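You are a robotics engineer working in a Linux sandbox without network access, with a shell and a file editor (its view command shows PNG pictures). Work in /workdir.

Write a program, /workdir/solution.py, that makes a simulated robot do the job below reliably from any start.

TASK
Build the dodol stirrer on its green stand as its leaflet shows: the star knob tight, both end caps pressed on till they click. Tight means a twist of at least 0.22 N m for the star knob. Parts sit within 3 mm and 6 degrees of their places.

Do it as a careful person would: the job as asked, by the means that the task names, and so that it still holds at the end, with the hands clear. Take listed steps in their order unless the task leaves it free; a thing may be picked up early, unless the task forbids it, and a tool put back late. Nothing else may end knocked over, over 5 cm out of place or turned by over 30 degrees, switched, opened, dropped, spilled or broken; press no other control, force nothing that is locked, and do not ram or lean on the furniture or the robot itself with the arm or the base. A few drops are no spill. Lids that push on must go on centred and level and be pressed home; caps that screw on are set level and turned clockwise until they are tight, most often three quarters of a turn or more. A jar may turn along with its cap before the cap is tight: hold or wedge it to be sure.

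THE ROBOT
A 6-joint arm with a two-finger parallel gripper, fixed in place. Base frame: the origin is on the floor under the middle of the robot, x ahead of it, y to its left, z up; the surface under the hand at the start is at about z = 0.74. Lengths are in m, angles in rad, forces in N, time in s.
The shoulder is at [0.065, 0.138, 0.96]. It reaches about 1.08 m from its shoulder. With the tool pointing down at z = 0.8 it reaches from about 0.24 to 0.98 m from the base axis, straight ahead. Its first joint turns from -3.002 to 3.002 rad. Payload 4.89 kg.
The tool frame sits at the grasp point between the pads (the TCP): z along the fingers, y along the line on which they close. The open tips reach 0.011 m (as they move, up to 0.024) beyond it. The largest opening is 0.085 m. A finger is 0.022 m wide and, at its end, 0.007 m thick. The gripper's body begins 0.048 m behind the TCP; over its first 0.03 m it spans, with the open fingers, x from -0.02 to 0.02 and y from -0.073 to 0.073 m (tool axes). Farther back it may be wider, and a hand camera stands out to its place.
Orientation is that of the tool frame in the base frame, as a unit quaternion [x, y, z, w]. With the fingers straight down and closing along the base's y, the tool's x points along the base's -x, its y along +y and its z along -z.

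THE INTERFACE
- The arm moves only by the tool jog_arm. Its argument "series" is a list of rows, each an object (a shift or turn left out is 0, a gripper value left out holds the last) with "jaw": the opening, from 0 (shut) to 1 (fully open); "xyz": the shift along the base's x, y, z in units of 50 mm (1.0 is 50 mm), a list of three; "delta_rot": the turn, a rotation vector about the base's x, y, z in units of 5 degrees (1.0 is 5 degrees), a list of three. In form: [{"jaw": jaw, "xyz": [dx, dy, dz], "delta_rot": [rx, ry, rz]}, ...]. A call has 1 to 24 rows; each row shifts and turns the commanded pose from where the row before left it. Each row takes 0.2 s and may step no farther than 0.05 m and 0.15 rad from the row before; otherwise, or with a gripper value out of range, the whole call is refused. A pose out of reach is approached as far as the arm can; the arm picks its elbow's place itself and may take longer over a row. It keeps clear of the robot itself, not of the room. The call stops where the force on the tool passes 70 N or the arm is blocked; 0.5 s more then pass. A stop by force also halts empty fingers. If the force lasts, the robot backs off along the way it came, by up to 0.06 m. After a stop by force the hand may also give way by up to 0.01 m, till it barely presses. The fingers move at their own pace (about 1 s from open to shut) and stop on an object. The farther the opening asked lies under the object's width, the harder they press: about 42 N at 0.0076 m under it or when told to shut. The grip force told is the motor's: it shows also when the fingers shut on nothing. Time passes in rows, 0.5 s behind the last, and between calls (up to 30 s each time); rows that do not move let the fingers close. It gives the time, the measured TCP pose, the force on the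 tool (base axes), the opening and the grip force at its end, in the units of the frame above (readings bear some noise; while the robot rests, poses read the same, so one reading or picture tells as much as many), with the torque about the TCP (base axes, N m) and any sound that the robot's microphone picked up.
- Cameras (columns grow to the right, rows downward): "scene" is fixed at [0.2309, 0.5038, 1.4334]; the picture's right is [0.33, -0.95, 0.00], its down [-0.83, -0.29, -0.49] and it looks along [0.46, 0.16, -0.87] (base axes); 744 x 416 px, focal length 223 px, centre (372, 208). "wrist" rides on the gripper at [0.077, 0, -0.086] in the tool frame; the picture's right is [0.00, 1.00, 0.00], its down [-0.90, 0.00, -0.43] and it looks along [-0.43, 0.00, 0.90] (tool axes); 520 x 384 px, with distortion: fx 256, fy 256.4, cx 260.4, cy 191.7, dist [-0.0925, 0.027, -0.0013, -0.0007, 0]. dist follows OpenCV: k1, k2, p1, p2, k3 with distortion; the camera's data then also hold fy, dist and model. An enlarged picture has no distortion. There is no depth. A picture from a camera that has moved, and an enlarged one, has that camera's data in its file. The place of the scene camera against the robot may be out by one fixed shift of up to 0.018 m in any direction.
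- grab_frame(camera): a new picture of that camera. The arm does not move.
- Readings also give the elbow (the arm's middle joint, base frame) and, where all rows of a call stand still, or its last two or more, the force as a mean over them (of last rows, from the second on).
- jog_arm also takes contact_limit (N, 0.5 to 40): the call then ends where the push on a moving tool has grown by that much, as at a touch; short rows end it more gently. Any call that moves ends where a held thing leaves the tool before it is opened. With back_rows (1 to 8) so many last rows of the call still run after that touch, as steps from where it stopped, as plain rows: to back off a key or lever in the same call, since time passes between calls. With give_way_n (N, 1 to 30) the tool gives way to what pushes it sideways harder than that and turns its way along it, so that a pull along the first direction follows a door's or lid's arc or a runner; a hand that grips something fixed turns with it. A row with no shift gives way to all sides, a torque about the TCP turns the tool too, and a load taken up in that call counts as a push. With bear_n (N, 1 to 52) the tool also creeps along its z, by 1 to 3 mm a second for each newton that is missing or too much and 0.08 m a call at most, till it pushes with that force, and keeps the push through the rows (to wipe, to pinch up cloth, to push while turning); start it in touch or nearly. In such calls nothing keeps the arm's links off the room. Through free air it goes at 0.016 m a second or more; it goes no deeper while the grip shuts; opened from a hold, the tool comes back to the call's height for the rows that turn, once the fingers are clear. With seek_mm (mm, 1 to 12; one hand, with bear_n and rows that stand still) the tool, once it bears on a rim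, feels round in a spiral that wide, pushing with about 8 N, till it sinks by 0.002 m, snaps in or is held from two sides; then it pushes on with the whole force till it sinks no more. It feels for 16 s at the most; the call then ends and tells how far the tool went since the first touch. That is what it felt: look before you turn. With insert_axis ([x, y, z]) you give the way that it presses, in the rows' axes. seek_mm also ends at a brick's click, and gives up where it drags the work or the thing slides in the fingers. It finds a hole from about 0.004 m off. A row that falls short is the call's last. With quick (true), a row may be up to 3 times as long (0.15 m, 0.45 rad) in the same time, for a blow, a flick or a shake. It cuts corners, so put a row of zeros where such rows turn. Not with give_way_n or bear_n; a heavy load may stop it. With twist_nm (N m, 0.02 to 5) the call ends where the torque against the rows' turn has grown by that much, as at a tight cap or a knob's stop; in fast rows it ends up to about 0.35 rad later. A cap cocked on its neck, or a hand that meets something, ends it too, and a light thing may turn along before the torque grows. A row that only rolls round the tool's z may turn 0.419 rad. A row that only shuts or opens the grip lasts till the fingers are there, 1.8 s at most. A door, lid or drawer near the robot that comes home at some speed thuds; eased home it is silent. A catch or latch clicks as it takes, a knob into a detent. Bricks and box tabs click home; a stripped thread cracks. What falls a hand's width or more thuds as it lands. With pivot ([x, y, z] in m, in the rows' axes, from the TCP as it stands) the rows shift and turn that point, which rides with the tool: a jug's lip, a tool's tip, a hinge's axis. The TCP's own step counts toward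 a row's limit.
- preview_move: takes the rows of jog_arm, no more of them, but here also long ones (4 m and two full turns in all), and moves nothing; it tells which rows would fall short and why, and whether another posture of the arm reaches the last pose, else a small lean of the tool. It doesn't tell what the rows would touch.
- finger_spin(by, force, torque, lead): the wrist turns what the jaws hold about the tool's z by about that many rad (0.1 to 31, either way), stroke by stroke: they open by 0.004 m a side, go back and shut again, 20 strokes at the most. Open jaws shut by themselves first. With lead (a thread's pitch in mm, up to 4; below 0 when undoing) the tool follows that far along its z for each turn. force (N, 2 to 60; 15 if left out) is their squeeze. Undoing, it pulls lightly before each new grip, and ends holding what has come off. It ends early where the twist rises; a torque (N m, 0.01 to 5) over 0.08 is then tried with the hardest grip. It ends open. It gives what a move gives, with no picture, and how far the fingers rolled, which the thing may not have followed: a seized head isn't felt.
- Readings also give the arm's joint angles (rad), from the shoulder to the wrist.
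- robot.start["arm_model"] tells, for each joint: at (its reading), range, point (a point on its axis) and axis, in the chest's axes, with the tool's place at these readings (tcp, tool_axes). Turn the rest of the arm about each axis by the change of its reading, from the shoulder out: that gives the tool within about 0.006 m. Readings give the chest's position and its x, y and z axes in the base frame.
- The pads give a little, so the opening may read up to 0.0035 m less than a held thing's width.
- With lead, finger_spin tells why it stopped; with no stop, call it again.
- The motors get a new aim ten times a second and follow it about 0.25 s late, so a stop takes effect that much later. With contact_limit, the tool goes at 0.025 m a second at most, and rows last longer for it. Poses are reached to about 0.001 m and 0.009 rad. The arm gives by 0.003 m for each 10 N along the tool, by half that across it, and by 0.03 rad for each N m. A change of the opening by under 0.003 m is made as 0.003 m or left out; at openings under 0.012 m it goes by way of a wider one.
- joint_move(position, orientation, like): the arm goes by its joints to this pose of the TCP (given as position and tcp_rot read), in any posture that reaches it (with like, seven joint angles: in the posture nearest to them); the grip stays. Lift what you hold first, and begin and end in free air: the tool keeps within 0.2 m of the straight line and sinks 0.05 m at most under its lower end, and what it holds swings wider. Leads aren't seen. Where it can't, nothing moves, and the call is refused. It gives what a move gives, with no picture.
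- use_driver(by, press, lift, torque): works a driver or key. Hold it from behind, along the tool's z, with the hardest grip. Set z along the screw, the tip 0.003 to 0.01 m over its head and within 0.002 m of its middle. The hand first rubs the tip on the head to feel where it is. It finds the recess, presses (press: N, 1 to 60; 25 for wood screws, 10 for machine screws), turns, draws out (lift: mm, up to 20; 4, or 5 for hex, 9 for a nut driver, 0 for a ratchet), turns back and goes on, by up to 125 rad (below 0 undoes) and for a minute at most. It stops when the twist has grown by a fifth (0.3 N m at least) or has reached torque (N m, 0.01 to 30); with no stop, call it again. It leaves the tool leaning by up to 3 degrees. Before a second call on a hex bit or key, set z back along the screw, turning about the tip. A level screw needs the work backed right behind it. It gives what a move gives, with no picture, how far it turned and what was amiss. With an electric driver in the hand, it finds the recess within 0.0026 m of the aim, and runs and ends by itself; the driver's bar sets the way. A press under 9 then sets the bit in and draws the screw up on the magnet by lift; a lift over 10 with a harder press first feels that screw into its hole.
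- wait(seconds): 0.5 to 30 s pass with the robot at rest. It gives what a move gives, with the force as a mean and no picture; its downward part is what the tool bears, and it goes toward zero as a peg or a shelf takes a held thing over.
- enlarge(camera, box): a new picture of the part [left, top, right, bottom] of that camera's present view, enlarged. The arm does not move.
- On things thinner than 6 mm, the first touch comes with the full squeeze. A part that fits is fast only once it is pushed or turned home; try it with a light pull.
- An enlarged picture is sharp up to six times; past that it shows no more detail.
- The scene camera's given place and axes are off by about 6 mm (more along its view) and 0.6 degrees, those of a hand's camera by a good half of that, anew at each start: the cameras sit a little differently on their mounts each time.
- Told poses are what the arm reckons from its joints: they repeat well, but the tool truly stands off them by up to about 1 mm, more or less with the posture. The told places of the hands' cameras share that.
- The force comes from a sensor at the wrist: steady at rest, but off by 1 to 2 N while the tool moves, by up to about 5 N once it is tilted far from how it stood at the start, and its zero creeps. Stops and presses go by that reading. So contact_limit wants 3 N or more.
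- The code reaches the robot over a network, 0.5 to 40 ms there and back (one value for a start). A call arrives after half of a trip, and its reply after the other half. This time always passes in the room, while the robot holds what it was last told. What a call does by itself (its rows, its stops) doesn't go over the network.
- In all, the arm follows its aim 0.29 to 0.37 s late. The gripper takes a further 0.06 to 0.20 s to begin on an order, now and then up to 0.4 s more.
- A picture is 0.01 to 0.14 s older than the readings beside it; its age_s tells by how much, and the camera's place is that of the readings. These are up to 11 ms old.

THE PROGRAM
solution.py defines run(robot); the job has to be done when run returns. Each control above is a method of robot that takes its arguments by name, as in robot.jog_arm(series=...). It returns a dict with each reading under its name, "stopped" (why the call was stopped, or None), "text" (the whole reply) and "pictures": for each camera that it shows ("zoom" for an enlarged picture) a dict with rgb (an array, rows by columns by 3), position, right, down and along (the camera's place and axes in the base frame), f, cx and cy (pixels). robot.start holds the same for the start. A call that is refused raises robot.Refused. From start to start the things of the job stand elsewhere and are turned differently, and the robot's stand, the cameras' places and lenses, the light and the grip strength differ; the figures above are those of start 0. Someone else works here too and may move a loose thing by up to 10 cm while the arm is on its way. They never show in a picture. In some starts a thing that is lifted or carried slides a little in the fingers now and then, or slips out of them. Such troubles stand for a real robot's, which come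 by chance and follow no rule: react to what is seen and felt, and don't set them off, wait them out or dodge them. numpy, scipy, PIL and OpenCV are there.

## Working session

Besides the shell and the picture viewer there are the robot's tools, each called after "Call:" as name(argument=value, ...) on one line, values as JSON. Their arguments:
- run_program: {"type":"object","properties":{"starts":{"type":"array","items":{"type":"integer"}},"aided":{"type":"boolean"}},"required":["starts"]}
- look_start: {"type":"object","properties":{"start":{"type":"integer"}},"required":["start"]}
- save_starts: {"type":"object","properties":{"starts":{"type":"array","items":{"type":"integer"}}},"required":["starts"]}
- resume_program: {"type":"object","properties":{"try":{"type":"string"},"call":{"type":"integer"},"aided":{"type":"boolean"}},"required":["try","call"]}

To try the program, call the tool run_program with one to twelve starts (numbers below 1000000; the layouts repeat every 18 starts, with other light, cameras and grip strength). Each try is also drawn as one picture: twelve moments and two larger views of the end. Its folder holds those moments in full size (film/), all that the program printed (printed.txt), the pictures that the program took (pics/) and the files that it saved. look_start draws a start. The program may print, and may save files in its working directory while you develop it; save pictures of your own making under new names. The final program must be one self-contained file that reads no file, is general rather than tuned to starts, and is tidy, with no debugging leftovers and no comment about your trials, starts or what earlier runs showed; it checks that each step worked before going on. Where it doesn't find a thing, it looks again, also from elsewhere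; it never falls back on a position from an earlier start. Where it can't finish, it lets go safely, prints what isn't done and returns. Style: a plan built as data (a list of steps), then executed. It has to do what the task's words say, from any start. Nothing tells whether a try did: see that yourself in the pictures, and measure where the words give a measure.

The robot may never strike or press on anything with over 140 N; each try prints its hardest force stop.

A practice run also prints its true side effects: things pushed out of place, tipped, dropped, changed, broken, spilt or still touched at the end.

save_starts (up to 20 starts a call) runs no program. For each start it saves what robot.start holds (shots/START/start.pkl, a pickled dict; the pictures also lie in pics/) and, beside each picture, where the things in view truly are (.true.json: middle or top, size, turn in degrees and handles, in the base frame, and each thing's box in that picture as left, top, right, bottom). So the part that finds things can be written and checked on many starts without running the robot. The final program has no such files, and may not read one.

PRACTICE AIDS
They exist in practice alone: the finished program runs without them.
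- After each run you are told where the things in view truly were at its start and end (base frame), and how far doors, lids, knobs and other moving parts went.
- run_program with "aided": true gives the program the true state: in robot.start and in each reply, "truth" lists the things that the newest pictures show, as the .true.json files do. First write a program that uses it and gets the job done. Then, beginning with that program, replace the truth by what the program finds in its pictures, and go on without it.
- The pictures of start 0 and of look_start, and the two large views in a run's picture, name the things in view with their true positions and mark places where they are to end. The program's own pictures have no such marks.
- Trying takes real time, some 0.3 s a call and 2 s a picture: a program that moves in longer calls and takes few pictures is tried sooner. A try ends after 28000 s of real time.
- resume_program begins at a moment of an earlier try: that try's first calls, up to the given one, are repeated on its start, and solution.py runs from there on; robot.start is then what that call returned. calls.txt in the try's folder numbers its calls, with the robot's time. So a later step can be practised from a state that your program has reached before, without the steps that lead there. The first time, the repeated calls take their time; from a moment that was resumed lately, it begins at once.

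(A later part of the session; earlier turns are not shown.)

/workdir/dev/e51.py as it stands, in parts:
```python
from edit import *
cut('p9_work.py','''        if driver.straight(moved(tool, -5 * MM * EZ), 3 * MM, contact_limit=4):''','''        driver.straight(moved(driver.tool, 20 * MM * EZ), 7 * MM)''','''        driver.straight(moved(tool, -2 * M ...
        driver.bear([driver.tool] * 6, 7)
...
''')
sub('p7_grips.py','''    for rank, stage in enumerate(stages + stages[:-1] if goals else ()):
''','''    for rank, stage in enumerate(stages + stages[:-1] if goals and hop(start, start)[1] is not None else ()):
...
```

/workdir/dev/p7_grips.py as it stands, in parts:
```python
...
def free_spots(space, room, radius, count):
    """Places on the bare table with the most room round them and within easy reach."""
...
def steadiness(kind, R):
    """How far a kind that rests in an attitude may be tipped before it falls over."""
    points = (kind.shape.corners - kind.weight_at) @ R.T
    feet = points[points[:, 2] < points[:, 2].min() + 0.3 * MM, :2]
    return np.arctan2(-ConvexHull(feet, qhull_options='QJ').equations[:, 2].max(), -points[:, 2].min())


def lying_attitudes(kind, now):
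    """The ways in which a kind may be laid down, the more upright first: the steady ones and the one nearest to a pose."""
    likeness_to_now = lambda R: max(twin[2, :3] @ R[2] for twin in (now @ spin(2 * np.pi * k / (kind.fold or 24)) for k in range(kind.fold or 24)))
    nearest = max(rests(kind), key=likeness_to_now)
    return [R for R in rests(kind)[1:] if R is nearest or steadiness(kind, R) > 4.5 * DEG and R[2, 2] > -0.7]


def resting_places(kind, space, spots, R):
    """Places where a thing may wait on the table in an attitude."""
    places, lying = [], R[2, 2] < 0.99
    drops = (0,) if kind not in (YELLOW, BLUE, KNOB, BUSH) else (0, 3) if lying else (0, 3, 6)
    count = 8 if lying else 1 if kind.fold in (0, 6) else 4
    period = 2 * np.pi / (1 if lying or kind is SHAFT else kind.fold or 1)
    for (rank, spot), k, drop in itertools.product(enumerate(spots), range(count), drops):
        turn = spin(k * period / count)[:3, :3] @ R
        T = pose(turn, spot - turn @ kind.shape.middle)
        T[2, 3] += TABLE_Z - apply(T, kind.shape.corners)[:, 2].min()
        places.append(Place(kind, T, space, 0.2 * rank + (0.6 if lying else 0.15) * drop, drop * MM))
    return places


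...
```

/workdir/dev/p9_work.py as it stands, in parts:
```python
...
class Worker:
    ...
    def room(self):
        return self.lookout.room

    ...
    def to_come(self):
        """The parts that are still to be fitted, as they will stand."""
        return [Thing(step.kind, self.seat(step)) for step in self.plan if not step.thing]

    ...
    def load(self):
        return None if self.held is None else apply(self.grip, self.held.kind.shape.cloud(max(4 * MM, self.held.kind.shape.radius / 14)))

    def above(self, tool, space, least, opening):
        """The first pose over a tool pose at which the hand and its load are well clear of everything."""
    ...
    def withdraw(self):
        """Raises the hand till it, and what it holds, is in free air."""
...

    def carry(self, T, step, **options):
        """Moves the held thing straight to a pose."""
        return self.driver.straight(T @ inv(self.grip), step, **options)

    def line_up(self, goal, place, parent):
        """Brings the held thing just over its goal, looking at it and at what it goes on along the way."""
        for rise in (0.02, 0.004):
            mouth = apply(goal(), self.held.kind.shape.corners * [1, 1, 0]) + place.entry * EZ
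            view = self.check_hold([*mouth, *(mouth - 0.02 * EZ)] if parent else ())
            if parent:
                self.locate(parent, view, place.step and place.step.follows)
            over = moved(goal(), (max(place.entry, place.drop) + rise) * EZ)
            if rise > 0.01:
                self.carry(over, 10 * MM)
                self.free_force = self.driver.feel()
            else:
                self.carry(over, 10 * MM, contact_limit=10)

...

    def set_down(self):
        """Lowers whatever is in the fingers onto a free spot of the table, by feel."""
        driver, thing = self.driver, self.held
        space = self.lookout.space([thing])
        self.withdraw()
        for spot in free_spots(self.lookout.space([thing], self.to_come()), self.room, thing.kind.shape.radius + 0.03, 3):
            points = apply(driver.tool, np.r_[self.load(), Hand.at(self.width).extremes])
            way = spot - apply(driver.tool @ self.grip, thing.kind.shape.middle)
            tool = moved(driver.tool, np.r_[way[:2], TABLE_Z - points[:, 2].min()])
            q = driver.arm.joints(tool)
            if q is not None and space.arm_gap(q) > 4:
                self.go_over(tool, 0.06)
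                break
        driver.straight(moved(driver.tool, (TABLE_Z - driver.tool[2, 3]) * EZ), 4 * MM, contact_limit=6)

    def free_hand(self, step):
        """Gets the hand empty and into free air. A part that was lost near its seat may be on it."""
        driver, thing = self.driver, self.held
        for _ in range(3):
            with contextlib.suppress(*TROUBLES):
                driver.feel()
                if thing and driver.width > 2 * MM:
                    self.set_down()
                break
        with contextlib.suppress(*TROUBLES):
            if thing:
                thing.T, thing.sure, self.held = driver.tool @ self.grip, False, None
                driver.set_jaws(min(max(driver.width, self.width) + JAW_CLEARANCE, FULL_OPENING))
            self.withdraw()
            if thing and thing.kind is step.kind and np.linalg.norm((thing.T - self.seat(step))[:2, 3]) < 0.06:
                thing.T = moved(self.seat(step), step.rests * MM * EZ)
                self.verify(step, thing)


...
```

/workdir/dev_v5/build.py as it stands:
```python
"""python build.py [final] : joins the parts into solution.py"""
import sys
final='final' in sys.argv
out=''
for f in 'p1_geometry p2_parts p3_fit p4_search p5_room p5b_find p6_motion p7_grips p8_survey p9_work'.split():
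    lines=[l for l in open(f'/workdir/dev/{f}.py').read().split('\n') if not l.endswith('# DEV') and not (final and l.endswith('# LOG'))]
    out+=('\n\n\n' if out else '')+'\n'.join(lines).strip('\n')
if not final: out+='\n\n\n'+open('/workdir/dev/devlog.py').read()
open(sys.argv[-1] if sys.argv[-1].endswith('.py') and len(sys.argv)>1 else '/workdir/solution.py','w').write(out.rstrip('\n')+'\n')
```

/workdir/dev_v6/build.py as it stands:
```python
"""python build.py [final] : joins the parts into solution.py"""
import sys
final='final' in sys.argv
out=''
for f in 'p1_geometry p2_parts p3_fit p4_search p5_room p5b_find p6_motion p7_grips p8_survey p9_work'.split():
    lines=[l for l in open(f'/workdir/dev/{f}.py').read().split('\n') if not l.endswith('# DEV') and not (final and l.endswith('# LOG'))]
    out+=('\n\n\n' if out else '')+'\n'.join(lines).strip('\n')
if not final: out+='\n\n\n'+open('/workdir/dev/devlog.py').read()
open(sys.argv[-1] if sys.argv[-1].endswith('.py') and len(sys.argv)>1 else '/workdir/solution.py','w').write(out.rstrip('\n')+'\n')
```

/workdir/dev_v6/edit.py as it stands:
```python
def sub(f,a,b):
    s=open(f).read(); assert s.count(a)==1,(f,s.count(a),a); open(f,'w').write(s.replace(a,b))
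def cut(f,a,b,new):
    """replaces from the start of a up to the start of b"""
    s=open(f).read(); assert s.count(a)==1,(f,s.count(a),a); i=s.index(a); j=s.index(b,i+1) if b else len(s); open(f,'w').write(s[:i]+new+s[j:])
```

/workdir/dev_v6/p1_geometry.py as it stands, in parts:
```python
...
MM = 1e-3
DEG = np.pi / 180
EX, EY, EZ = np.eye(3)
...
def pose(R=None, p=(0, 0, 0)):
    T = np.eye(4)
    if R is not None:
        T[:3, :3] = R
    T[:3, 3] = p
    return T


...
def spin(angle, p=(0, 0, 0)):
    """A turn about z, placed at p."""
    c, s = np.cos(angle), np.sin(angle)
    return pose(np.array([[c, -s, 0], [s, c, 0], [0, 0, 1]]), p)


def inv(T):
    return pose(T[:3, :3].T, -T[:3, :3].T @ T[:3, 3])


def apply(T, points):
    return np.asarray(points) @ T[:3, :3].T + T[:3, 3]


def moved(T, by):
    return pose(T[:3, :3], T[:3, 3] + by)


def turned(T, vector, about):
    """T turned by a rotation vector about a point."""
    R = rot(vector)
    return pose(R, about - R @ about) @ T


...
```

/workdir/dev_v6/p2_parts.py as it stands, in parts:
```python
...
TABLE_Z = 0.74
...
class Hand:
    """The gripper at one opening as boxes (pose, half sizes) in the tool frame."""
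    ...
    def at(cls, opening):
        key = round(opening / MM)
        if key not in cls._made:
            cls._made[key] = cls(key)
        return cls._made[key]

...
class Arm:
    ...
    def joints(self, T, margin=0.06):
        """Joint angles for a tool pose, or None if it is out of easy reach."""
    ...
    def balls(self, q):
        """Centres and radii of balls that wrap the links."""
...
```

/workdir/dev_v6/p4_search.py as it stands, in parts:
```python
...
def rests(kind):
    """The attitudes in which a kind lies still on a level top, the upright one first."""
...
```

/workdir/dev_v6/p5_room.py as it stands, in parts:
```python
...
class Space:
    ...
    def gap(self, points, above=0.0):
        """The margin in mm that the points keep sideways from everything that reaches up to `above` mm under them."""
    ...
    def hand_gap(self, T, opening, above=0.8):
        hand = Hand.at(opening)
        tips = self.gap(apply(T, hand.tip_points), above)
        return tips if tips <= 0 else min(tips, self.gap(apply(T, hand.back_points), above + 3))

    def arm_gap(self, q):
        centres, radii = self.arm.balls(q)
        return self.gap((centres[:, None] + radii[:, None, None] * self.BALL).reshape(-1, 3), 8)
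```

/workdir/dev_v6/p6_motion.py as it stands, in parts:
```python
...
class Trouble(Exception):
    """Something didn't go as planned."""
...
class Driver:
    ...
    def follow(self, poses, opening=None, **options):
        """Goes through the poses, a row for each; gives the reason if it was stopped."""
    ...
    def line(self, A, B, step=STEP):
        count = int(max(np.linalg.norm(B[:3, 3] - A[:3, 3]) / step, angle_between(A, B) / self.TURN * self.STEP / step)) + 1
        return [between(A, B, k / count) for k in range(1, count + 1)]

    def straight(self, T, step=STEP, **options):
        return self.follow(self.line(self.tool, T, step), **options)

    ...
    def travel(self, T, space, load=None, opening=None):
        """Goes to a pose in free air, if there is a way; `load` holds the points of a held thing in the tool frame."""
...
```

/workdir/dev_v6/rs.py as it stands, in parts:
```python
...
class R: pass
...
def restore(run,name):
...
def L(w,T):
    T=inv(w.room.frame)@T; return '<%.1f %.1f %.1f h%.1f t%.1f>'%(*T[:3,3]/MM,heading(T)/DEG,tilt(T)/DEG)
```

```bash
cd /workdir/dev; cp -r /workdir/dev /workdir/dev_v7 2>/dev/null; cat > e1.py <<'EOF'
from edit import *
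cut('p7_grips.py','def lying_attitudes','def resting_places','''def lying_attitudes(kind, now):
    """The ways in which a kind may be laid down, the more upright first: the steady ones and the one nearest to a pose."""
    rolls = [spin(a)[:3, :3] for a in np.linspace(0, 2 * np.pi, kind.fold or 24, endpoint=False)]
    likeness_to_now = lambda R: now[2, :3] @ R[2]
    ways = [max((R @ roll for roll in rolls), key=likeness_to_now) for R in rests(kind)]
    nearest = max(ways, key=likeness_to_now)
    return [R for R in ways[1:] if R is nearest or steadiness(kind, R) > 4.5 * DEG and R[2, 2] > -0.7]


''')
sub('p5_room.py','''    def arm_gap(self, q):
        centres, radii = self.arm.balls(q)
        return self.gap((centres[:, None] + radii[:, None, None] * self.BALL).reshape(-1, 3), 8)
''','''    def arm_gap(self, q, above=8):
        centres, radii = self.arm.balls(q)
        return self.gap((centres[:, None] + radii[:, None, None] * self.BALL).reshape(-1, 3), above)

    def admits_arm(self, T):
        """Whether the arm reaches a tool pose without touching anything."""
        q = self.arm.joints(T, 0.0)
        return q is not None and self.arm_gap(q, 2) >= 1
''')
cut('p9_work.py','    def carry(self','    def line_up','''    def carry(self, T, step, **options):
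        """Moves the held thing straight to a pose, which may be awkward for the arm if the thing has turned in the fingers."""
        tool = T @ inv(self.grip)
        if not self.lookout.space([self.held]).admits_arm(tool):
            raise Trouble('no room for the arm')
        return self.driver.straight(tool, step, **options)

''')
cut('p9_work.py','    def set_down(self','    def free_hand','''    def landings(self, space):
        """Tool poses, turned about the upright from the present one, that bring what is held down on the bare table."""
        shape, tool = self.held.kind.shape, self.driver.tool
        middle = apply(tool @ self.grip, shape.middle)
        fall = apply(tool, np.r_[self.load(), Hand.at(self.width).extremes])[:, 2].min() - TABLE_Z
        planned = self.lookout.space([self.held], self.to_come())
        for around, radius in ((planned, shape.radius + 0.03), (planned, 0.6 * shape.radius), (space, 0.3 * shape.radius)):
            for turn, spot in itertools.product((0, 30, -30, 60, -60, 90, -90, 135, -135, 180), free_spots(around, self.room, radius, 4)):
                T = moved(turned(tool, turn * DEG * EZ, middle), np.r_[(spot - middle)[:2], -fall])
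                high, q = moved(T, 2 * MM * EZ), self.driver.arm.joints(T)
                if q is not None and min(space.arm_gap(q), space.hand_gap(high, self.width), space.gap(apply(high, self.load()))) > 4:
                    yield T

    def set_down(self):
        """Lowers whatever is in the fingers onto a free spot of the table, by feel and no further than the arm has room."""
        driver, space = self.driver, self.lookout.space([self.held])
        self.withdraw()
        for tool in itertools.islice(self.landings(space), 6):
            if driver.travel(self.above(tool, space, 0.06, self.width), space, self.load()):
                break
        descent = driver.line(driver.tool, moved(driver.tool, (TABLE_Z - driver.tool[2, 3]) * EZ), 4 * MM)
        driver.follow(list(itertools.takewhile(space.admits_arm, descent)), contact_limit=6)

''')
EOF
python e1.py; python t45.py
cat > t47.py <<'EOF'
from rs import *
import glob,os
for f in sorted(glob.glob('/workdir/runs/01[5-9]*/dbg/trouble*.pkl')):
    run=f.split('/')[3]; name=os.path.basename(f)[:-4]
    try: w=restore(run,name)
    except Exception as e: print(run,name,'fail',e); continue
    if w.held is None: continue
    w.width=max(w.driver.width,0.01)
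    sp=w.lookout.space([w.held]); t=time.time()
    ls=list(itertools.islice(w.landings(sp),6))
    print(run,name,w.held.kind.name,round(w.driver.width/MM),len(ls),L(w,w.driver.tool),[L(w,T) for T in ls[:1]],'%.1fs'%(time.time()-t))
EOF
python t47.py
```

```text
<497.4 -60.2 6.8 h-176.8 t36.3> 0.5745 0.35050000000000003
[('arm-10', 12), ('arm-30', 8), ('arm-40', 2), ('arm0', 30), ('clear', 152), ('fits', 220), ('jaw', 2922), ('ok slant 105 z100', 4), ('ok slant 82 z100', 4), ('ok slant 89 z100', 4), ('ok slant 97 z100', 8), ('reach', 1504)]
 stage 0 8 0 from start [inf, inf, inf, inf, inf, inf, inf, inf] to goal [0.4, 0.5, 0.5, 0.5, 0.4, 0.5, 0.5, 0.4]
 stage 1 16 52 from start [3.2, 3.2, 3.3, 3.4, 3.5, 3.5, 3.4, 3.2, 3.4, 3.4, 3.5, 3.6, 3.6, 3.6, 3.5, 3.4] to goal [2.0, 1.9, 1.2, 1.2, 1.1, 1.1, 1.1, 1.2, 1.1, 1.1, 1.1, 1.2, 1.7, 1.9, 1.1, 1.1]
 stage 2 16 114 from start [inf, inf, inf, inf, inf, inf, inf, inf, inf, inf, inf, inf, inf, inf, inf, inf] to goal [inf, 10.3, 7.5, inf, 7.7, 8.0, 7.5, 7.9, inf, 7.4, 7.3, 7.4, 7.3, 8.0, 7.5, inf]
 stage 3 16 127 from start [inf, inf, inf, inf, inf, inf, inf, inf, inf, inf, inf, inf, inf, inf, inf, inf] to goal [inf, inf, inf, inf, inf, inf, inf, inf, inf, inf, inf, inf, inf, inf, inf, inf]
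<497.4 -60.4 6.4 h-176.7 t36.3> 0.5775 0.35050000000000003
[('arm-10', 12), ('arm-30', 6), ('arm-40', 2), ('arm-50', 2), ('arm0', 16), ('clear', 154), ('fits', 296), ('jaw', 2800), ('ok slant 105 z100', 8), ('ok slant 59 z100', 2), ('ok slant 67 z100', 4), ('ok slant 75 z100', 8), ('ok slant 82 z100', 8), ('ok slant 89 z100', 4), ('ok slant 90 z100', 8), ('ok slant 97 z100', 12), ('reach', 1480)]
 stage 0 8 0 from start [3.2, inf, inf, 3.0, 3.4, inf, inf, inf] to goal [0.5, 0.5, 0.5, 0.4, 0.4, 0.4, 0.5, 0.4]
 stage 1 16 52 from start [2.1, 2.1, 2.1, 2.2, 2.3, 2.3, 2.2, 2.1, 2.3, 2.3, 2.3, 2.4, 2.5, 2.5, 2.3, 2.3] to goal [2.0, 1.9, 1.2, 1.1, 1.1, 1.1, 1.2, 1.2, 1.1, 1.1, 1.1, 1.1, 1.7, 1.8, 1.2, 1.1]
 stage 2 16 114 from start [inf, 2.9, 3.0, inf, 3.3, inf, 3.0, inf, 3.1, 3.0, 3.1, 3.1, 3.1, inf, 3.1, inf] to goal [inf, 10.3, 7.5, inf, 7.7, 8.0, 7.5, 7.9, inf, 7.4, 7.3, 7.4, 7.3, 8.0, 7.5, inf]
 stage 3 16 127 from start [inf, inf, inf, inf, inf, inf, inf, inf, inf, inf, inf, inf, inf, inf, inf, inf] to goal [inf, inf, inf, inf, inf, inf, inf, inf, inf, inf, inf, inf, inf, inf, inf, inf]
015_start18 trouble1 paddle 39 6 <22.9 -29.7 99.2 h11.3 t156.5> ['<-151.6 -284.4 29.0 h11.3 t156.5>'] 0.1s
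015_start26 trouble1 paddle 36 6 <-336.4 -272.7 86.3 h-134.0 t156.6> ['<-330.3 -224.5 26.1 h-134.0 t156.6>'] 0.1s
015_start26 trouble3 brass bush 0 6 <191.6 -202.4 98.3 h-0.0 t179.8> ['<-47.9 -253.8 38.7 h-0.0 t179.8>'] 0.1s
015_start30 trouble1 paddle 0 6 <-248.9 -125.1 170.8 h-94.9 t173.6> ['<-278.9 -107.9 36.1 h-94.9 t173.6>'] 0.1s
015_start30 trouble2 small gear 0 6 <377.6 -243.7 146.5 h134.9 t179.7> ['<-183.1 -226.9 47.5 h134.9 t179.7>'] 0.1s
015_start30 trouble3 small gear 0 6 <-171.6 -315.1 324.3 h152.2 t158.8> ['<-186.3 -225.8 56.6 h152.2 t158.8>'] 0.0s
015_start32 trouble2 paddle 8 6 <342.8 19.4 130.2 h133.7 t134.1> ['<-237.4 -232.2 66.7 h133.7 t134.1>'] 0.1s
016_start45 trouble1 brass bush 0 6 <520.4 -47.2 96.1 h28.0 t157.4> ['<-118.7 -238.5 40.5 h28.0 t157.4>'] 0.0s
016_start46 trouble1 paddle shaft 0 6 <-260.3 -176.3 140.3 h135.0 t124.7> ['<-262.7 -176.0 120.1 h135.0 t124.7>'] 0.1s
016_start46 trouble2 paddle 0 6 <100.7 55.2 175.4 h-135.0 t179.8> ['<-260.1 -155.6 75.4 h-135.0 t179.8>'] 0.1s
016_start47 trouble1 pan 0 6 <-300.9 -60.3 93.3 h127.5 t172.5> ['<-277.3 -100.1 32.9 h127.5 t172.5>'] 0.1s
017_start109 trouble2 star knob 0 6 <116.4 -14.9 164.0 h-156.9 t176.4> ['<-118.7 -239.8 37.5 h-156.9 t176.4>'] 0.1s
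017_start124 trouble1 paddle 0 6 <-212.7 -153.2 139.8 h57.5 t156.8> ['<-240.4 -143.3 36.1 h57.5 t156.8>'] 0.1s
017_start124 trouble2 paddle 0 6 <-222.3 -119.4 251.5 h-109.5 t158.1> ['<-284.4 -132.2 29.3 h-109.5 t158.1>'] 0.1s
017_start124 trouble3 paddle 9 6 <-248.7 -144.8 253.3 h-128.9 t156.4> ['<-281.7 -136.2 39.1 h-128.9 t156.4>'] 0.1s
018_start111 trouble1 small gear 0 6 <229.6 -9.7 218.0 h32.7 t165.0> ['<-249.2 -147.9 47.1 h32.7 t165.0>'] 0.0s
018_start111 trouble2 crank 0 6 <284.4 -101.0 75.7 h-171.9 t179.6> ['<-263.0 -177.8 26.1 h-171.9 t179.6>'] 0.0s
018_start116 trouble1 paddle shaft 8 6 <415.8 45.2 183.8 h52.1 t179.7> ['<-310.0 -202.4 116.8 h52.1 t179.7>'] 0.1s
018_start116 trouble2 paddle 0 6 <-180.3 -128.3 167.3 h-39.2 t162.0> ['<-332.4 -209.8 45.9 h-39.2 t162.0>'] 0.1s
018_start116 trouble4 small gear 0 6 <213.1 -28.5 214.4 h-53.1 t179.6> ['<-47.3 -254.9 48.0 h-53.1 t179.6>'] 0.0s
018_start125 trouble1 blue end cap 0 6 <220.1 -201.5 62.4 h51.3 t152.7> ['<-116.1 -238.4 31.8 h51.3 t152.7>'] 0.0s
018_start127 trouble2 crank 0 6 <203.3 -56.5 130.0 h135.0 t179.8> ['<-223.8 -244.3 52.2 h135.0 t179.8>'] 0.0s
019_start187 trouble1 pan 0 6 <-263.7 -46.4 92.4 h157.6 t179.6> ['<-269.5 -101.1 32.7 h157.6 t179.6>'] 0.1s
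019_start187 trouble2 pan 0 6 <-264.1 -46.7 92.6 h171.9 t179.7> ['<-269.3 -101.1 33.0 h171.9 t179.7>'] 0.1s
019_start194 trouble1 gear arm 10 6 <104.3 -151.4 254.9 h-8.1 t179.7> ['<-258.7 -189.8 25.2 h-8.1 t179.7>'] 0.1s
019_start194 trouble2 gear arm 7 6 <-271.8 -166.6 107.3 h44.9 t101.1> ['<112.1 -217.6 79.1 h44.9 t101.1>'] 0.1s
```

```bash
cd /workdir/dev; python build.py; python -c "import ast;ast.parse(open('/workdir/solution.py').read())"; cat t14.py; cat lg.sh; ls /workdir/runs/019_start190/dbg | grep -v '^[0-9]'
```

```text
"""offline check of the planner on the surveyed rooms"""
from t11 import *
import p8_survey, p9_work
from p9_work import *
for m in (p8_survey,p9_work): m.note=lambda *a,**k:None; m.motion=lambda *a:0
class R: pass
V=len(sys.argv)==2; T0=time.time()
def worker(n):
    st,cams,views,truth,room=room_of(n); r=R(); r.start=st; w=Worker(r,leaflet_plan()); w.lookout.room=room; room.back=0.351
    for th in room.things:
        if th.kind not in (STAND,LEAFLET): th.views=views; w.lookout.settle(th)
    return w
def dry(w):
    out=[]
    def pick(thing,choose):
        c,g,pl=choose()
        if g is None: raise Blocked(thing)
        g=grips(thing.kind)[g]; out.append('%s%s %.1f(%d,%d)'%('' if pl.step else '~',thing.kind.name[:2]+thing.kind.name[-1],c,g.width*1000,g.slant/DEG)); V and print(out[-1],round(time.time()-T0),flush=True); w.held=thing; return pl
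    def put(pl):
        w.held.T=pl.T
        if pl.step: pl.step.thing=w.held; w.held.fitted=True
        w.held=None
    w.pick,w.put=pick,put; w.tighten=w.click=lambda s:None; w.locate=lambda *a,**k:None; w.lookout.glance=lambda *a:None
    for step in w.plan:
        try: w.do(step)
        except Trouble as e:
            out.append('!!%s'%e); th=[t for t in w.room.all(step.kind) if t.loose][-1]; out.append(str((inv(w.room.frame)@th.T)[:3,3].round(3))+' t%d %s'%(tilt(th.T)/DEG,th.level)); th.T=w.seat(step); th.fitted=True; step.thing=th
    return ' | '.join(out)
if __name__=='__main__':
    for n in map(int,sys.argv[1:]):
        t0=time.time(); print(n%18,dry(worker(n)),round(time.time()-t0),'s',flush=True)
#!/bin/bash
# lg.sh RUN FROM TO [pattern] : log lines between two sim times
awk -v a=$2 -v b=$3 '$1>=a && $1<=b' /workdir/runs/$1*/log.txt | grep -E "${4:-.}" | sed -E 's/stopped in row [0-9]*: //; s/; the commanded pose.*got//; s/ M \[[^]]*\]//; s/-0\.0 /0 /g; s/ 0\.0 / 0 /g; s/  +/ /g' | cut -c1-170
end.pkl
start.pkl
stock020.pkl
stock048.pkl
stock049.pkl
stock050.pkl
stock051.pkl
stock052.pkl
stock053.pkl
stock054.pkl
trouble1.pkl
trouble2.pkl
trouble3.pkl
trouble4.pkl
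trouble5.pkl
trouble6.pkl
trouble7.pkl
trouble8.pkl
```

Call:
run_program(starts=[208,212,207,213,216,203])

```text
start 208: the program ran to its end; ended at 971 s after 599 calls; force stops 0; side effects: none; picture: runs/020_start208/film.png
truly, at the start (base frame, m): stirrer pan middle [0.171, 0.768, 0.776], turned -122.0 degrees; paddle shaft middle [0.79, 0.162, 0.814], turned 138.0 degrees; stirrer paddle middle [0.647, 0.209, 0.754], turned 86.0 degrees; stirrer paddle middle [0.575, 0.589, 0.756], turned 27.0 degrees; stirrer paddle middle [0.516, 0.434, 0.758], turned 145.0 degrees; gear arm middle [0.308, 0.36, 0.786], turned 26.0 degrees; brass bush middle [0.443, 0.354, 0.751], turned -148.0 degrees; large gear middle [0.54, 0.286, 0.759], turned 44.0 degrees; small gear middle [0.391, 0.283, 0.769], turned -178.0 degrees; crank middle [0.417, 0.174, 0.764], turned 50.0 degrees; star knob middle [0.563, 0.395, 0.753], turned -74.0 degrees; yellow end cap middle [0.438, 0.6, 0.758], turned -119.0 degrees; blue end cap middle [0.689, 0.277, 0.756], turned 88.0 degrees; stirrer parts board middle [0.708, 0.315, 0.769], turned -39.0 degrees
truly, at the end (base frame, m): stirrer pan middle [0.457, 0.576, 0.786], turned -44.0 degrees; paddle shaft middle [0.467, 0.566, 0.828], turned -45.0 degrees; stirrer paddle middle [0.47, 0.622, 0.789], turned -106.0 degrees; stirrer paddle middle [0.41, 0.565, 0.789], turned -166.0 degrees; gear arm middle [0.512, 0.52, 0.891], turned -45.0 degrees; large gear middle [0.457, 0.577, 0.881], turned 45.0 degrees; small gear middle [0.499, 0.533, 0.899], turned -120.0 degrees; crank middle [0.486, 0.51, 0.938], turned -120.0 degrees; star knob middle [0.556, 0.476, 0.872], turned 89.0 degrees; yellow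 end cap middle [0.457, 0.577, 0.9], turned -121.0 degrees; blue end cap middle [0.499, 0.533, 0.936], turned 127.0 degrees; stirrer leaflet middle [0.611, 0.752, 0.873], turned -45.0 degrees
The stirrer is built.
sim 971 s, real 1266 s, cpu 72 s, 385 MB, troubles 1

start 212: the program ran to its end; ended at 934 s after 578 calls; force stops 0; side effects: none; picture: runs/020_start212/film.png
truly, at the start (base frame, m): stirrer pan middle [0.182, 0.707, 0.776], turned -36.0 degrees; paddle shaft middle [0.856, 0.448, 0.821], turned -139.0 degrees; stirrer paddle middle [0.595, 0.631, 0.756], turned -58.0 degrees; stirrer paddle middle [0.658, 0.288, 0.754], turned -15.0 degrees; stirrer paddle middle [0.449, 0.597, 0.756], turned 90.0 degrees; gear arm middle [0.367, 0.417, 0.786], turned -57.0 degrees; brass bush middle [0.513, 0.157, 0.751], turned 160.0 degrees; large gear middle [0.601, 0.37, 0.759], turned -47.0 degrees; small gear middle [0.534, 0.071, 0.769], turned 7.0 degrees; crank middle [0.467, 0.241, 0.764], turned 121.0 degrees; star knob middle [0.507, 0.659, 0.763], turned -107.0 degrees; yellow end cap middle [0.516, 0.433, 0.748], turned -165.0 degrees; blue end cap middle [0.524, 0.532, 0.758], turned -76.0 degrees
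truly, at the end (base frame, m): stirrer pan middle [0.456, 0.647, 0.786], turned -46.0 degrees; paddle shaft middle [0.466, 0.636, 0.828], turned -46.0 degrees; stirrer paddle middle [0.489, 0.612, 0.789], turned -46.0 degrees; stirrer paddle middle [0.41, 0.635, 0.789], turned -166.0 degrees; stirrer paddle middle [0.469, 0.693, 0.789], turned -106.0 degrees; gear arm middle [0.511, 0.591, 0.891], turned -45.0 degrees; large gear middle [0.456, 0.647, 0.881], turned 44.0 degrees; small gear middle [0.498, 0.604, 0.899], turned 61.0 degrees; crank middle [0.485, 0.58, 0.938], turned -119.0 degrees; star knob middle [0.556, 0.547, 0.872], turned -151.0 degrees; yellow end cap middle [0.456, 0.647, 0.9], turned 176.0 degrees; blue end cap middle [0.498, 0.604, 0.936], turned -76.0 degrees; stirrer leaflet middle [0.611, 0.823, 0.873], turned -45.0 degrees
The stirrer is built.
sim 934 s, real 1204 s, cpu 71 s, 415 MB, troubles 0

start 207: the program ran to its end; ended at 894 s after 526 calls; force stops 0; side effects: none; picture: runs/020_start207/film.png
truly, at the start (base frame, m): stirrer pan middle [0.171, 0.796, 0.776], turned -94.0 degrees; paddle shaft middle [0.864, 0.301, 0.786], turned -159.0 degrees; stirrer paddle middle [0.457, 0.615, 0.756], turned -43.0 degrees; stirrer paddle middle [0.477, 0.391, 0.75], turned 25.0 degrees; stirrer paddle middle [0.688, 0.298, 0.754], turned 114.0 degrees; gear arm middle [0.348, 0.527, 0.786], turned -49.0 degrees; brass bush middle [0.796, 0.245, 0.751], turned -47.0 degrees; large gear middle [0.573, 0.359, 0.759], turned -47.0 degrees; small gear middle [0.42, 0.327, 0.769], turned 120.0 degrees; crank middle [0.639, 0.467, 0.772], turned -4.0 degrees; star knob middle [0.319, 0.463, 0.753], turned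 -49.0 degrees; yellow end cap middle [0.507, 0.171, 0.748], turned 88.0 degrees; stirrer parts board middle [0.705, 0.393, 0.769], turned -47.0 degrees
truly, at the end (base frame, m): stirrer pan middle [0.455, 0.647, 0.786], turned -48.0 degrees; paddle shaft middle [0.466, 0.637, 0.828], turned -45.0 degrees; stirrer paddle middle [0.489, 0.612, 0.789], turned 134.0 degrees; stirrer paddle middle [0.409, 0.635, 0.789], turned -166.0 degrees; stirrer paddle middle [0.468, 0.693, 0.789], turned -105.0 degrees; gear arm middle [0.512, 0.592, 0.891], turned -45.0 degrees; large gear middle [0.455, 0.648, 0.881], turned 45.0 degrees; small gear middle [0.499, 0.605, 0.899], turned 150.0 degrees; crank middle [0.486, 0.582, 0.938], turned -120.0 degrees; star knob middle [0.556, 0.547, 0.872], turned -91.0 degrees; yellow end cap middle [0.455, 0.647, 0.9], turned 178.0 degrees; blue end cap middle [0.499, 0.605, 0.936], turned -36.0 degrees; stirrer leaflet middle [0.532, 0.877, 0.873], turned -40.0 degrees
The stirrer is built.
sim 894 s, real 1169 s, cpu 64 s, 309 MB, troubles 0

start 213: the program ran to its end; ended at 1289 s after 915 calls; force stops 0; side effects: none; picture: runs/020_start213/film.png
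truly, at the start (base frame, m): stirrer pan middle [0.18, 0.755, 0.776], turned -93.0 degrees; paddle shaft middle [0.91, 0.441, 0.821], turned -106.0 degrees; stirrer paddle middle [0.505, 0.304, 0.746], turned 164.0 degrees; stirrer paddle middle [0.533, 0.631, 0.756], turned -147.0 degrees; stirrer paddle middle [0.922, 0.595, 0.754], turned -14.0 degrees; gear arm middle [0.3, 0.467, 0.786], turned 110.0 degrees; brass bush middle [0.713, 0.268, 0.751], turned -130.0 degrees; large gear middle [0.647, 0.187, 0.751], turned -164.0 degrees; small gear middle [0.501, 0.424, 0.769], turned -99.0 degrees; crank middle [0.703, 0.416, 0.772], turned -66.0 degrees; star knob middle [0.584, 0.395, 0.753], turned 101.0 degrees; yellow end cap middle [0.707, 0.642, 0.748], turned 114.0 degrees; blue end cap middle [0.448, 0.53, 0.748], turned -84.0 degrees
truly, at the end (base frame, m): stirrer pan middle [0.526, 0.647, 0.786], turned -45.0 degrees; paddle shaft middle [0.537, 0.637, 0.828], turned -45.0 degrees; stirrer paddle middle [0.561, 0.613, 0.789], turned -45.0 degrees; stirrer paddle middle [0.539, 0.693, 0.789], turned -105.0 degrees; stirrer paddle middle [0.48, 0.636, 0.789], turned -165.0 degrees; gear arm middle [0.583, 0.591, 0.891], turned -45.0 degrees; large gear middle [0.527, 0.648, 0.881], turned -135.0 degrees; small gear middle [0.57, 0.604, 0.899], turned 60.0 degrees; crank middle [0.557, 0.581, 0.938], turned -120.0 degrees; star knob middle [0.627, 0.547, 0.872], turned 92.0 degrees; yellow end cap middle [0.526, 0.648, 0.9], turned -169.0 degrees; blue end cap middle [0.57, 0.604, 0.936], turned -105.0 degrees; stirrer leaflet middle [0.681, 0.823, 0.873], turned -45.0 degrees
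The stirrer is built.
sim 1288 s, real 1658 s, cpu 195 s, 397 MB, troubles 8

start 216: the program ran to its end; ended at 889 s after 529 calls; force stops 0; side effects: none; picture: runs/020_start216/film.png
truly, at the start (base frame, m): stirrer pan middle [0.135, 0.727, 0.776], turned 58.0 degrees; paddle shaft middle [0.76, 0.54, 0.813], turned -129.0 degrees; stirrer paddle middle [0.446, 0.652, 0.756], turned 52.0 degrees; stirrer paddle middle [0.391, 0.59, 0.756], turned 56.0 degrees; stirrer paddle middle [0.667, 0.166, 0.751], turned -84.0 degrees; gear arm middle [0.269, 0.336, 0.786], turned -128.0 degrees; brass bush middle [0.539, 0.434, 0.753], turned -137.0 degrees; large gear middle [0.434, 0.274, 0.756], turned 146.0 degrees; small gear middle [0.566, 0.56, 0.779], turned 169.0 degrees; crank middle [0.64, 0.358, 0.772], turned -110.0 degrees; star knob middle [0.471, 0.515, 0.763], turned -138.0 degrees; yellow end cap middle [0.817, 0.269, 0.748], turned 113.0 degrees; blue end cap middle [0.498, 0.395, 0.748], turned 77.0 degrees
truly, at the end (base frame, m): stirrer pan middle [0.42, 0.612, 0.786], turned 136.0 degrees; paddle shaft middle [0.431, 0.602, 0.828], turned -46.0 degrees; stirrer paddle middle [0.433, 0.659, 0.789], turned -106.0 degrees; stirrer paddle middle [0.454, 0.578, 0.789], turned 135.0 degrees; stirrer paddle middle [0.375, 0.601, 0.789], turned -166.0 degrees; gear arm middle [0.478, 0.556, 0.891], turned -46.0 degrees; large gear middle [0.421, 0.613, 0.881], turned 134.0 degrees; small gear middle [0.465, 0.569, 0.899], turned 150.0 degrees; crank middle [0.451, 0.546, 0.938], turned -120.0 degrees; star knob middle [0.521, 0.511, 0.872], turned -166.0 degrees; yellow end cap middle [0.421, 0.613, 0.901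], turned -148.0 degrees; blue end cap middle [0.465, 0.569, 0.936], turned 168.0 degrees; stirrer leaflet middle [0.554, 0.788, 0.873], turned -46.0 degrees
The stirrer is built.
sim 888 s, real 1166 s, cpu 63 s, 308 MB, troubles 0

start 203: the program ran to its end; ended at 836 s after 507 calls; force stops 0; side effects: none; picture: runs/020_start203/film.png
truly, at the start (base frame, m): stirrer pan middle [0.537, 0.392, 0.776], turned 9.0 degrees; paddle shaft middle [0.748, -0.36, 0.821], turned 98.0 degrees; stirrer paddle middle [0.727, -0.13, 0.771], turned 0.0 degrees; stirrer paddle middle [0.472, -0.038, 0.746], turned -88.0 degrees; stirrer paddle middle [0.765, -0.033, 0.756], turned 155.0 degrees; gear arm middle [0.416, 0.064, 0.786], turned -93.0 degrees; brass bush middle [0.421, -0.133, 0.751], turned 148.0 degrees; large gear middle [0.476, -0.345, 0.758], turned -98.0 degrees; small gear middle [0.87, -0.181, 0.769], turned 134.0 degrees; crank middle [0.554, -0.202, 0.772], turned 135.0 degrees; star knob middle [0.657, 0.032, 0.763], turned 10.0 degrees; yellow end cap middle [0.454, -0.23, 0.748], turned -134.0 degrees; blue end cap middle [0.436, -0.436, 0.748], turned 10.0 degrees
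truly, at the end (base frame, m): stirrer pan middle [0.68, 0.085, 0.786], turned -90.0 degrees; paddle shaft middle [0.68, 0.07, 0.828], turned -90.0 degrees; stirrer paddle middle [0.722, 0.109, 0.789], turned -150.0 degrees; stirrer paddle middle [0.638, 0.108, 0.789], turned 150.0 degrees; stirrer paddle middle [0.681, 0.037, 0.789], turned 91.0 degrees; gear arm middle [0.679, 0.006, 0.891], turned -90.0 degrees; large gear middle [0.68, 0.085, 0.881], turned -90.0 degrees; small gear middle [0.679, 0.023, 0.899], turned -166.0 degrees; crank middle [0.654, 0.017, 0.938], turned -166.0 degrees; star knob middle [0.68, -0.057, 0.872], turned -1.0 degrees; yellow end cap middle [0.68, 0.085, 0.9], turned -97.0 degrees; blue end cap middle [0.679, 0.024, 0.936], turned 94.0 degrees; stirrer leaflet middle [0.914, 0.1, 0.873], turned -90.0 degrees
The stirrer is built.
sim 836 s, real 1169 s, cpu 60 s, 306 MB, troubles 0
```

```bash
cd /workdir/runs; for d in 020_*; do echo == $d; grep TROUBLE $d/log.txt | cut -c1-200; grep -c "leant" $d/replies.txt; grep inspect $d/log.txt | awk '{printf "%s ", $NF}'; echo; done
```

```text
== 020_start203
0
0.82 0.68 0.77 0.78 0.82 0.64 0.7 0.85 0.81 0.91 
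== 020_start207
0
0.85 0.7 0.76 0.81 0.75 0.68 0.7 0.84 0.73 0.79 
== 020_start208
 487 TROUBLE gear arm Trouble('a part slipped in the fingers') 
0
0.72 0.67 0.75 0.72 0.81 0.63 0.57 0.8 0.8 0.92 
== 020_start212
0
0.81 0.71 0.77 0.82 0.87 0.68 0.69 0.85 0.77 0.95 
== 020_start213
 121 TROUBLE pan Trouble('a part slipped in the fingers') 
 152 TROUBLE pan Trouble('a part slipped in the fingers') 
 268 TROUBLE paddle shaft Trouble('the paddle shaft is not where it was seen') 
 306 TROUBLE paddle shaft Trouble('the paddle shaft does not sit right in the fingers') 
 561 TROUBLE paddle Trouble('a part slipped in the fingers') 
 602 TROUBLE paddle Trouble('a part slipped in the fingers') 
 671 TROUBLE paddle Trouble('the paddle is not where it was seen') 
1081 TROUBLE small gear Trouble('the small gear slipped out of the fingers') 
0
0.82 0.66 0.79 0.84 0.8 0.7 0.72 0.84 0.8 0.93 
== 020_start216
0
0.81 0.73 0.81 0.84 0.87 0.67 0.65 0.84 0.8 0.93 
```

View /workdir/runs/020_start213/film.png

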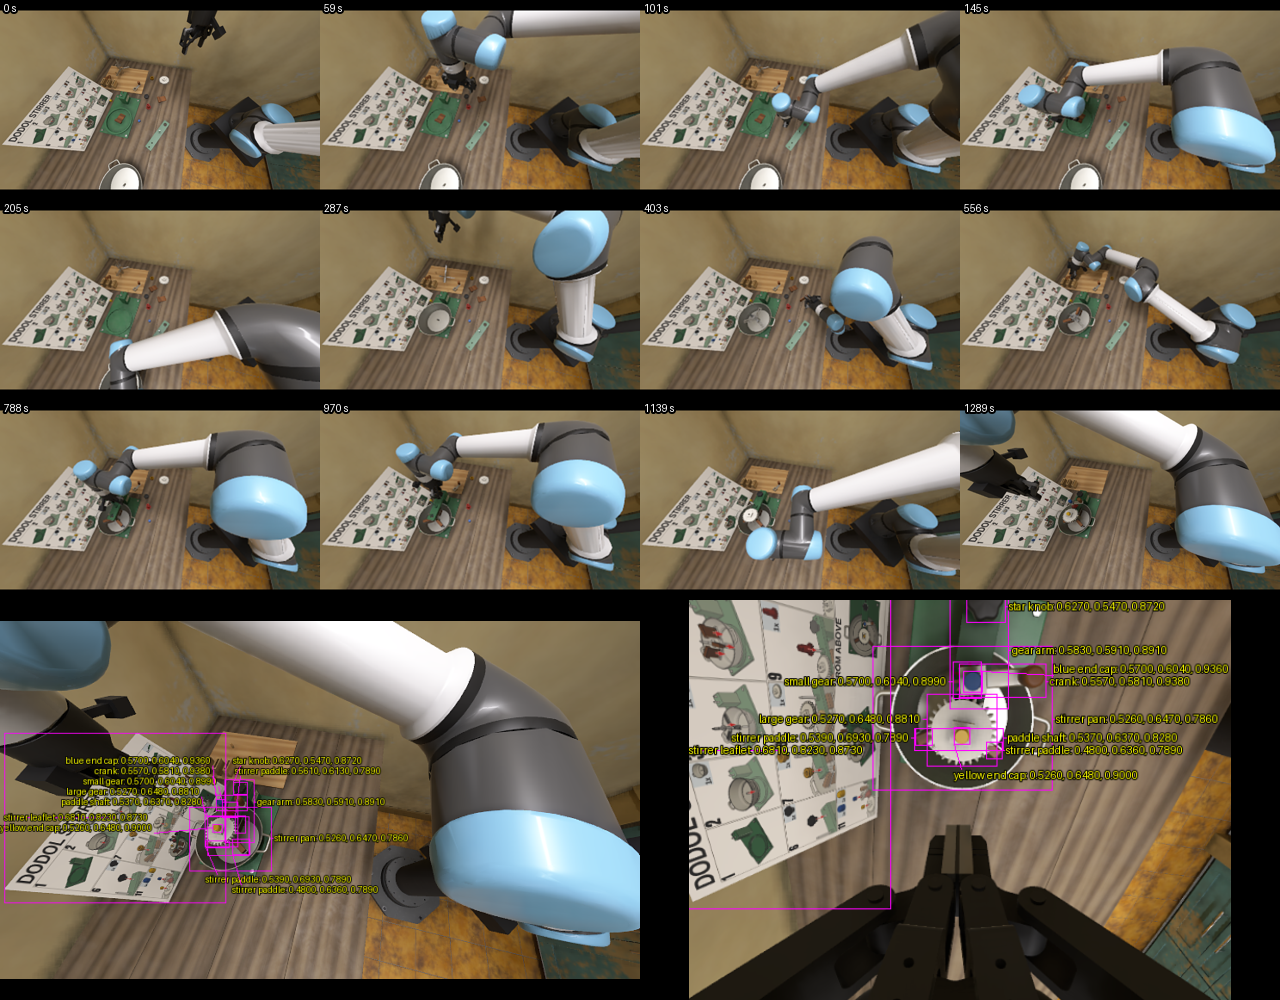

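```bash
cd /workdir/dev; ./lg.sh 020_start213 245 420 | head -70
```

```text
 247 hold pan 0.96 (0.0 0 0 | 0 0 0.0) or 0.97 (0.0 0 -0.2 | 0 -0.1 0.0) 10.1 #46
 250 lower False [-0.43 0.55 -0.15] F [0.0 0.4 -1.5] w 10.1
 262 verify pan 0.82 (-0.7 -0.2 0.7 | 0 0.4 0.4) #47
 262 parent pan 0.71 (-0.4 -0.1 0 | 0 0 -0.0) #48
 262 pick paddle shaft 2.2 w 12.0 slant 22.5 to <-0.4 -0.1 15.0 h0.0 t0.0> True
 268 observe paddle shaft 0.036 0.066 10.7 #49
 268 TROUBLE paddle shaft Trouble('the paddle shaft is not where it was seen') 
 286 confirm paddle shaft 0.46 0.044 #50
 286 square [0.046 0.031 0.044] #51
 288 confirm paddle shaft 0.35 0.36 #52
 288 found paddle shaft 0.66 <310.0 76.8 16.6 h-60.2 t51.8> level
 293 confirm paddle shaft 0.71 0.71 #53
 293 square [0.69 0.24 0.19] #54
 293 now <310.0 76.9 16.6 h-60.2 t51.8> level 
 293 stock 55 missing [] mount [0.12 -0.18 -0.51] [1.6 2.1 -0.39] walls 577.5 347.5
 293 pick paddle shaft 4.9 w 12.0 slant 45.0 to <-291.0 -221.0 0 h45.0 t0.0> False
 298 observe paddle shaft 0.64 0.64 0.88 #56
 298 now <309.7 77.3 16.6 h-60.2 t51.8> level 
 299 observe paddle shaft 0.69 0.69 0.5 #57
 299 now <309.6 77.5 16.6 h-60.2 t51.8> level 
 303 down False [0.39 0.53 -0.43]
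 304 shut 11.9 25.7 F [-0.5 0.5 0.7] w 11.9
 306 hold paddle shaft 0.089 (-1.6 -0.2 0 | 0 -0.1 -0.1) or 0.2 (-2.7 0.2 5.5 | -0.2 -21.2 2.2) 11.5 #58
 306 TROUBLE paddle shaft Trouble('the paddle shaft does not sit right in the fingers') 
 337 confirm paddle shaft 0.71 0.052 #59
 337 square [0.58 0.29 0.22] #60
 337 now <-262.8 -121.6 8.6 h-85.3 t51.8> level 
 337 stock 61 missing [] mount [0.12 -0.18 -0.51] [1.6 2.1 -0.39] walls 577.5 347.5
 337 pick paddle shaft 1.2 w 12.0 slant 0 to <-0.4 -0.1 15.0 h0.0 t0.0> True
 346 observe paddle shaft 0.64 0.64 0.76 #62
 346 now <-262.6 -121.6 8.6 h-85.3 t51.8> level 
 347 observe paddle shaft 0.63 0.63 0.58 #63
 347 now <-262.5 -121.7 8.6 h-85.3 t51.8> level 
 351 down False [-0.33 -0.2 0.27]
 352 shut 11.9 26.0 F [-1.7 1.8 -0.5] w 11.9
 355 hold paddle shaft 0.19 (-0.9 -0.4 0 | 0.3 -0.3 -0.2) or 0.58 (2.1 0.1 1.1 | 0 -13.9 -2.3) 11.5 #64
 360 hold paddle shaft 0.49 (-1.4 0.1 0 | 0.3 -0.6 -0.4) or 0.75 (4.1 0.3 2.6 | 0.6 -5.3 -0.6) 11.5 #65
 360 parent pan 0.94 (-0.4 -0.2 0 | 0 0 -0.4) #66
 363 hold paddle shaft 0.78 (0 0 0 | 0.1 0 -0.0) or 0.78 (0.1 0.1 -0.2 | 0.1 0 -0.0) 11.5 #67
 363 parent pan 0.93 (0 0.3 0 | 0 0 -0.1) #68
 368 lower False [0.62 0.26 0.17] F [-0.4 2.2 0.7] w 11.5
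 374 verify paddle shaft 0.82 (0.2 0.5 0.6 | 0 -0.1 -0.3) #69
 374 parent paddle shaft 0.81 (0.3 0.6 0 | 0 0 0.0) #70
 374 parent paddle shaft 0.82 (0.0 0 0 | 0 0 -0.0) #71
 374 pick paddle 10.4 w 16.0 slant 90.0 to <202.4 -249.5 20.5 h-45.0 t84.9> False
 383 observe paddle 0.9 0.9 1.1 #72
 383 now <243.6 -285.6 2.4 h-150.8 t83.6> level 
 384 observe paddle 0.9 0.9 0.73 #73
 384 now <243.6 -285.6 2.4 h-150.8 t83.6> level 
 387 down False [-0.25 0 -0.27]
 389 shut 15.8 25.9 F [1.1 -1.2 2.8] w 15.8
 391 hold paddle 0.88 (-0.2 0.3 -0.1 | -0.2 0.1 -0.1) or 0.88 (0.1 0.3 -0.3 | -0.3 -0.1 -0.1) 15.8 #74
 397 hold paddle 0.82 (0.1 0 0 | -0.1 0 -0.0) or 0.82 (0.4 0 -0.2 | -0.1 -0.5 -0.1) 15.8 #75
 400 hold paddle 0.82 (0.0 0 0 | 0 0 -0.0) or 0.82 (0.3 0 -0.1 | -0.1 -0.5 -0.0) 15.8 #76
 403 lower False [-0.24 -0.22 -0.22] F [1.7 -2.3 9.1] w 15.8
 409 observe paddle 0.8 0.79 0.59 #77
 409 now <202.1 -250.0 20.5 h-45.0 t84.9> level 
 409 pick paddle 3.4 w 16.0 slant 15.0 to <47.5 0.3 17.0 h-0.3 t0.0> True
 416 observe paddle 0.87 0.87 2.0 #78
 416 now <202.8 -249.2 20.5 h-44.6 t84.9> level 
 418 observe paddle 0.88 0.88 1.4 #79
 418 now <203.0 -249.1 20.5 h-44.7 t84.9> level 
```

```bash
cd /workdir/dev; ./lg.sh 020_start213 520 760 'pick|TROUBLE|drag|observe|shut|hold' | head -60
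```

```text
 535 dragged [0.06 -18.5 -3.8] None F [-1.5 2.0 6.8] w 0.0
 546 pick paddle 20.9 w 50.0 slant 45.0 to <-286.5 -228.5 2.4 h-135.0 t83.6> False
 549 observe paddle 0.77 0.76 0.98 #104
 551 observe paddle 0.81 0.8 0.72 #105
 556 shut 50.0 25.4 F [-1.2 -0.2 1.7] w 50.0
 558 hold paddle 0.82 (-0.2 0.4 0 | -0.2 0.6 0.2) or 0.82 (-1.8 0.3 2.0 | -0.1 5.7 0.3) 50.0 #106
 561 TROUBLE paddle Trouble('a part slipped in the fingers') 
 585 pick paddle 10.4 w 16.0 slant 90.0 to <229.4 -243.5 20.5 h-45.0 t84.9> False
 594 observe paddle 0.84 0.84 1.7 #110
 595 observe paddle 0.86 0.86 1.2 #111
 600 shut 15.8 26.1 F [-0.6 1.7 -0.2] w 15.8
 602 TROUBLE paddle Trouble('a part slipped in the fingers') 
 606 pick paddle 11.0 w 16.0 slant 90.0 to <229.4 -243.5 20.5 h135.0 t84.9> False
 671 observe paddle 0.42 0.3 17.9 #113
 671 TROUBLE paddle Trouble('the paddle is not where it was seen') 
 690 pick paddle 10.3 w 16.0 slant 90.0 to <229.4 -243.5 20.5 h-45.0 t84.9> False
 700 observe paddle 0.84 0.84 1.5 #117
 701 observe paddle 0.84 0.84 0.86 #118
 705 shut 15.8 25.7 F [-0.9 1.4 -0.3] w 15.8
 707 hold paddle 0.75 (0.2 0.5 -0.1 | -0.3 0.4 -0.0) or 0.85 (0.8 0.3 -1.2 | -0.1 0.3 0.1) 15.8 #119
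 712 hold paddle 0.77 (0.0 -0.2 -0.1 | -0.1 0.2 -0.0) or 0.8 (0.6 -0.2 -1.0 | 0.1 -0.2 0.1) 15.8 #120
 715 hold paddle 0.77 (-0.1 -0.1 -0.1 | -0.1 0.1 -0.0) or 0.78 (0.6 -0.1 -0.8 | 0.1 -0.5 0.0) 15.8 #121
 725 observe paddle 0.82 0.81 1.7 #122
 725 pick paddle 3.3 w 16.0 slant 15.0 to <-25.2 -41.4 17.0 h-119.9 t0.0> True
 732 observe paddle 0.86 0.86 2.2 #123
 733 observe paddle 0.86 0.86 1.5 #124
 738 shut 15.8 26.6 F [-2.9 0.6 0.0] w 15.8
 740 hold paddle 0.82 (0.0 0.4 0 | 0 0 0.1) or 0.81 (-0.7 0.4 -0.6 | 0 1.3 0.1) 15.8 #125
 745 hold paddle 0.75 (1.5 0.1 0.1 | 0 0.1 -0.0) or 0.85 (0.6 0 3.3 | 0 -2.2 0.2) 15.8 #126
 748 hold paddle 0.86 (0.0 0 0 | 0 0.0 0.0) or 0.87 (0.0 0 0.0 | 0 0 0.0) 15.8 #128
```

```bash
cd /workdir/dev; ./lg.sh 020_start213 596 692 | head -30; grep -n "" /workdir/runs/020_start213/calls.txt | awk -F'[ \t]+' '{print}' | sed -n '1,3p'; awk '{ for(i=1;i<=NF;i++) if ($i ~ /^[0-9.]+$/) {break}; print }' /workdir/runs/020_start213/calls.txt | grep -E " (59[6-9]|6[0-7][0-9])\.[0-9]* ?s" | cut -c1-150 | head -40
```

```text
 598 down False [0.66 -0.71 -0.79]
 600 shut 15.8 26.1 F [-0.6 1.7 -0.2] w 15.8
 602 TROUBLE paddle Trouble('a part slipped in the fingers') 
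 606 found paddle 0.59 <231.0 125.9 8.5 h-177.1 t86.5>
 606 stock 112 missing [] mount [0.12 -0.18 -0.51] [1.6 2.1 -0.39] walls 577.5 347.5
 606 pick paddle 11.0 w 16.0 slant 90.0 to <229.4 -243.5 20.5 h135.0 t84.9> False
 671 observe paddle 0.42 0.3 17.9 #113
 671 TROUBLE paddle Trouble('the paddle is not where it was seen') 
 690 confirm paddle 0.84 0.47 #114
 690 now <229.7 123.7 11.3 h-172.5 t87.4> 
 690 stock 115 missing [] mount [0.12 -0.18 -0.51] [1.6 2.1 -0.39] walls 577.5 347.5
 690 parent paddle shaft 0.71 (-0.3 0.4 0 | 0 0.0 0.2) #116
 690 pick paddle 10.3 w 16.0 slant 90.0 to <229.4 -243.5 20.5 h-45.0 t84.9> False
1:1 0.1 s enlarge
2:2 2.8 s jog_arm
3:3 2.9 s enlarge
531 596.8 s jog_arm
532 598.9 s jog_arm
533 600.2 s jog_arm
534 602.0 s jog_arm
535 603.5 s jog_arm
536 604.8 s jog_arm
537 606.7 s jog_arm
538 628.6 s enlarge
539 628.7 s enlarge
540 628.7 s enlarge
541 628.8 s enlarge
542 628.8 s enlarge
543 628.9 s enlarge
544 658.9 s enlarge
545 658.9 s enlarge
546 659.0 s enlarge
547 659.0 s enlarge
548 659.1 s enlarge
549 659.1 s enlarge
550 668.1 s enlarge
551 671.2 s jog_arm
552 671.2 s enlarge
553 672.7 s jog_arm
554 674.6 s jog_arm
555 679.0 s jog_arm
556 679.0 s enlarge
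557 679.0 s enlarge
558 679.1 s enlarge
559 679.1 s enlarge
560 679.1 s enlarge
561 679.2 s enlarge
```

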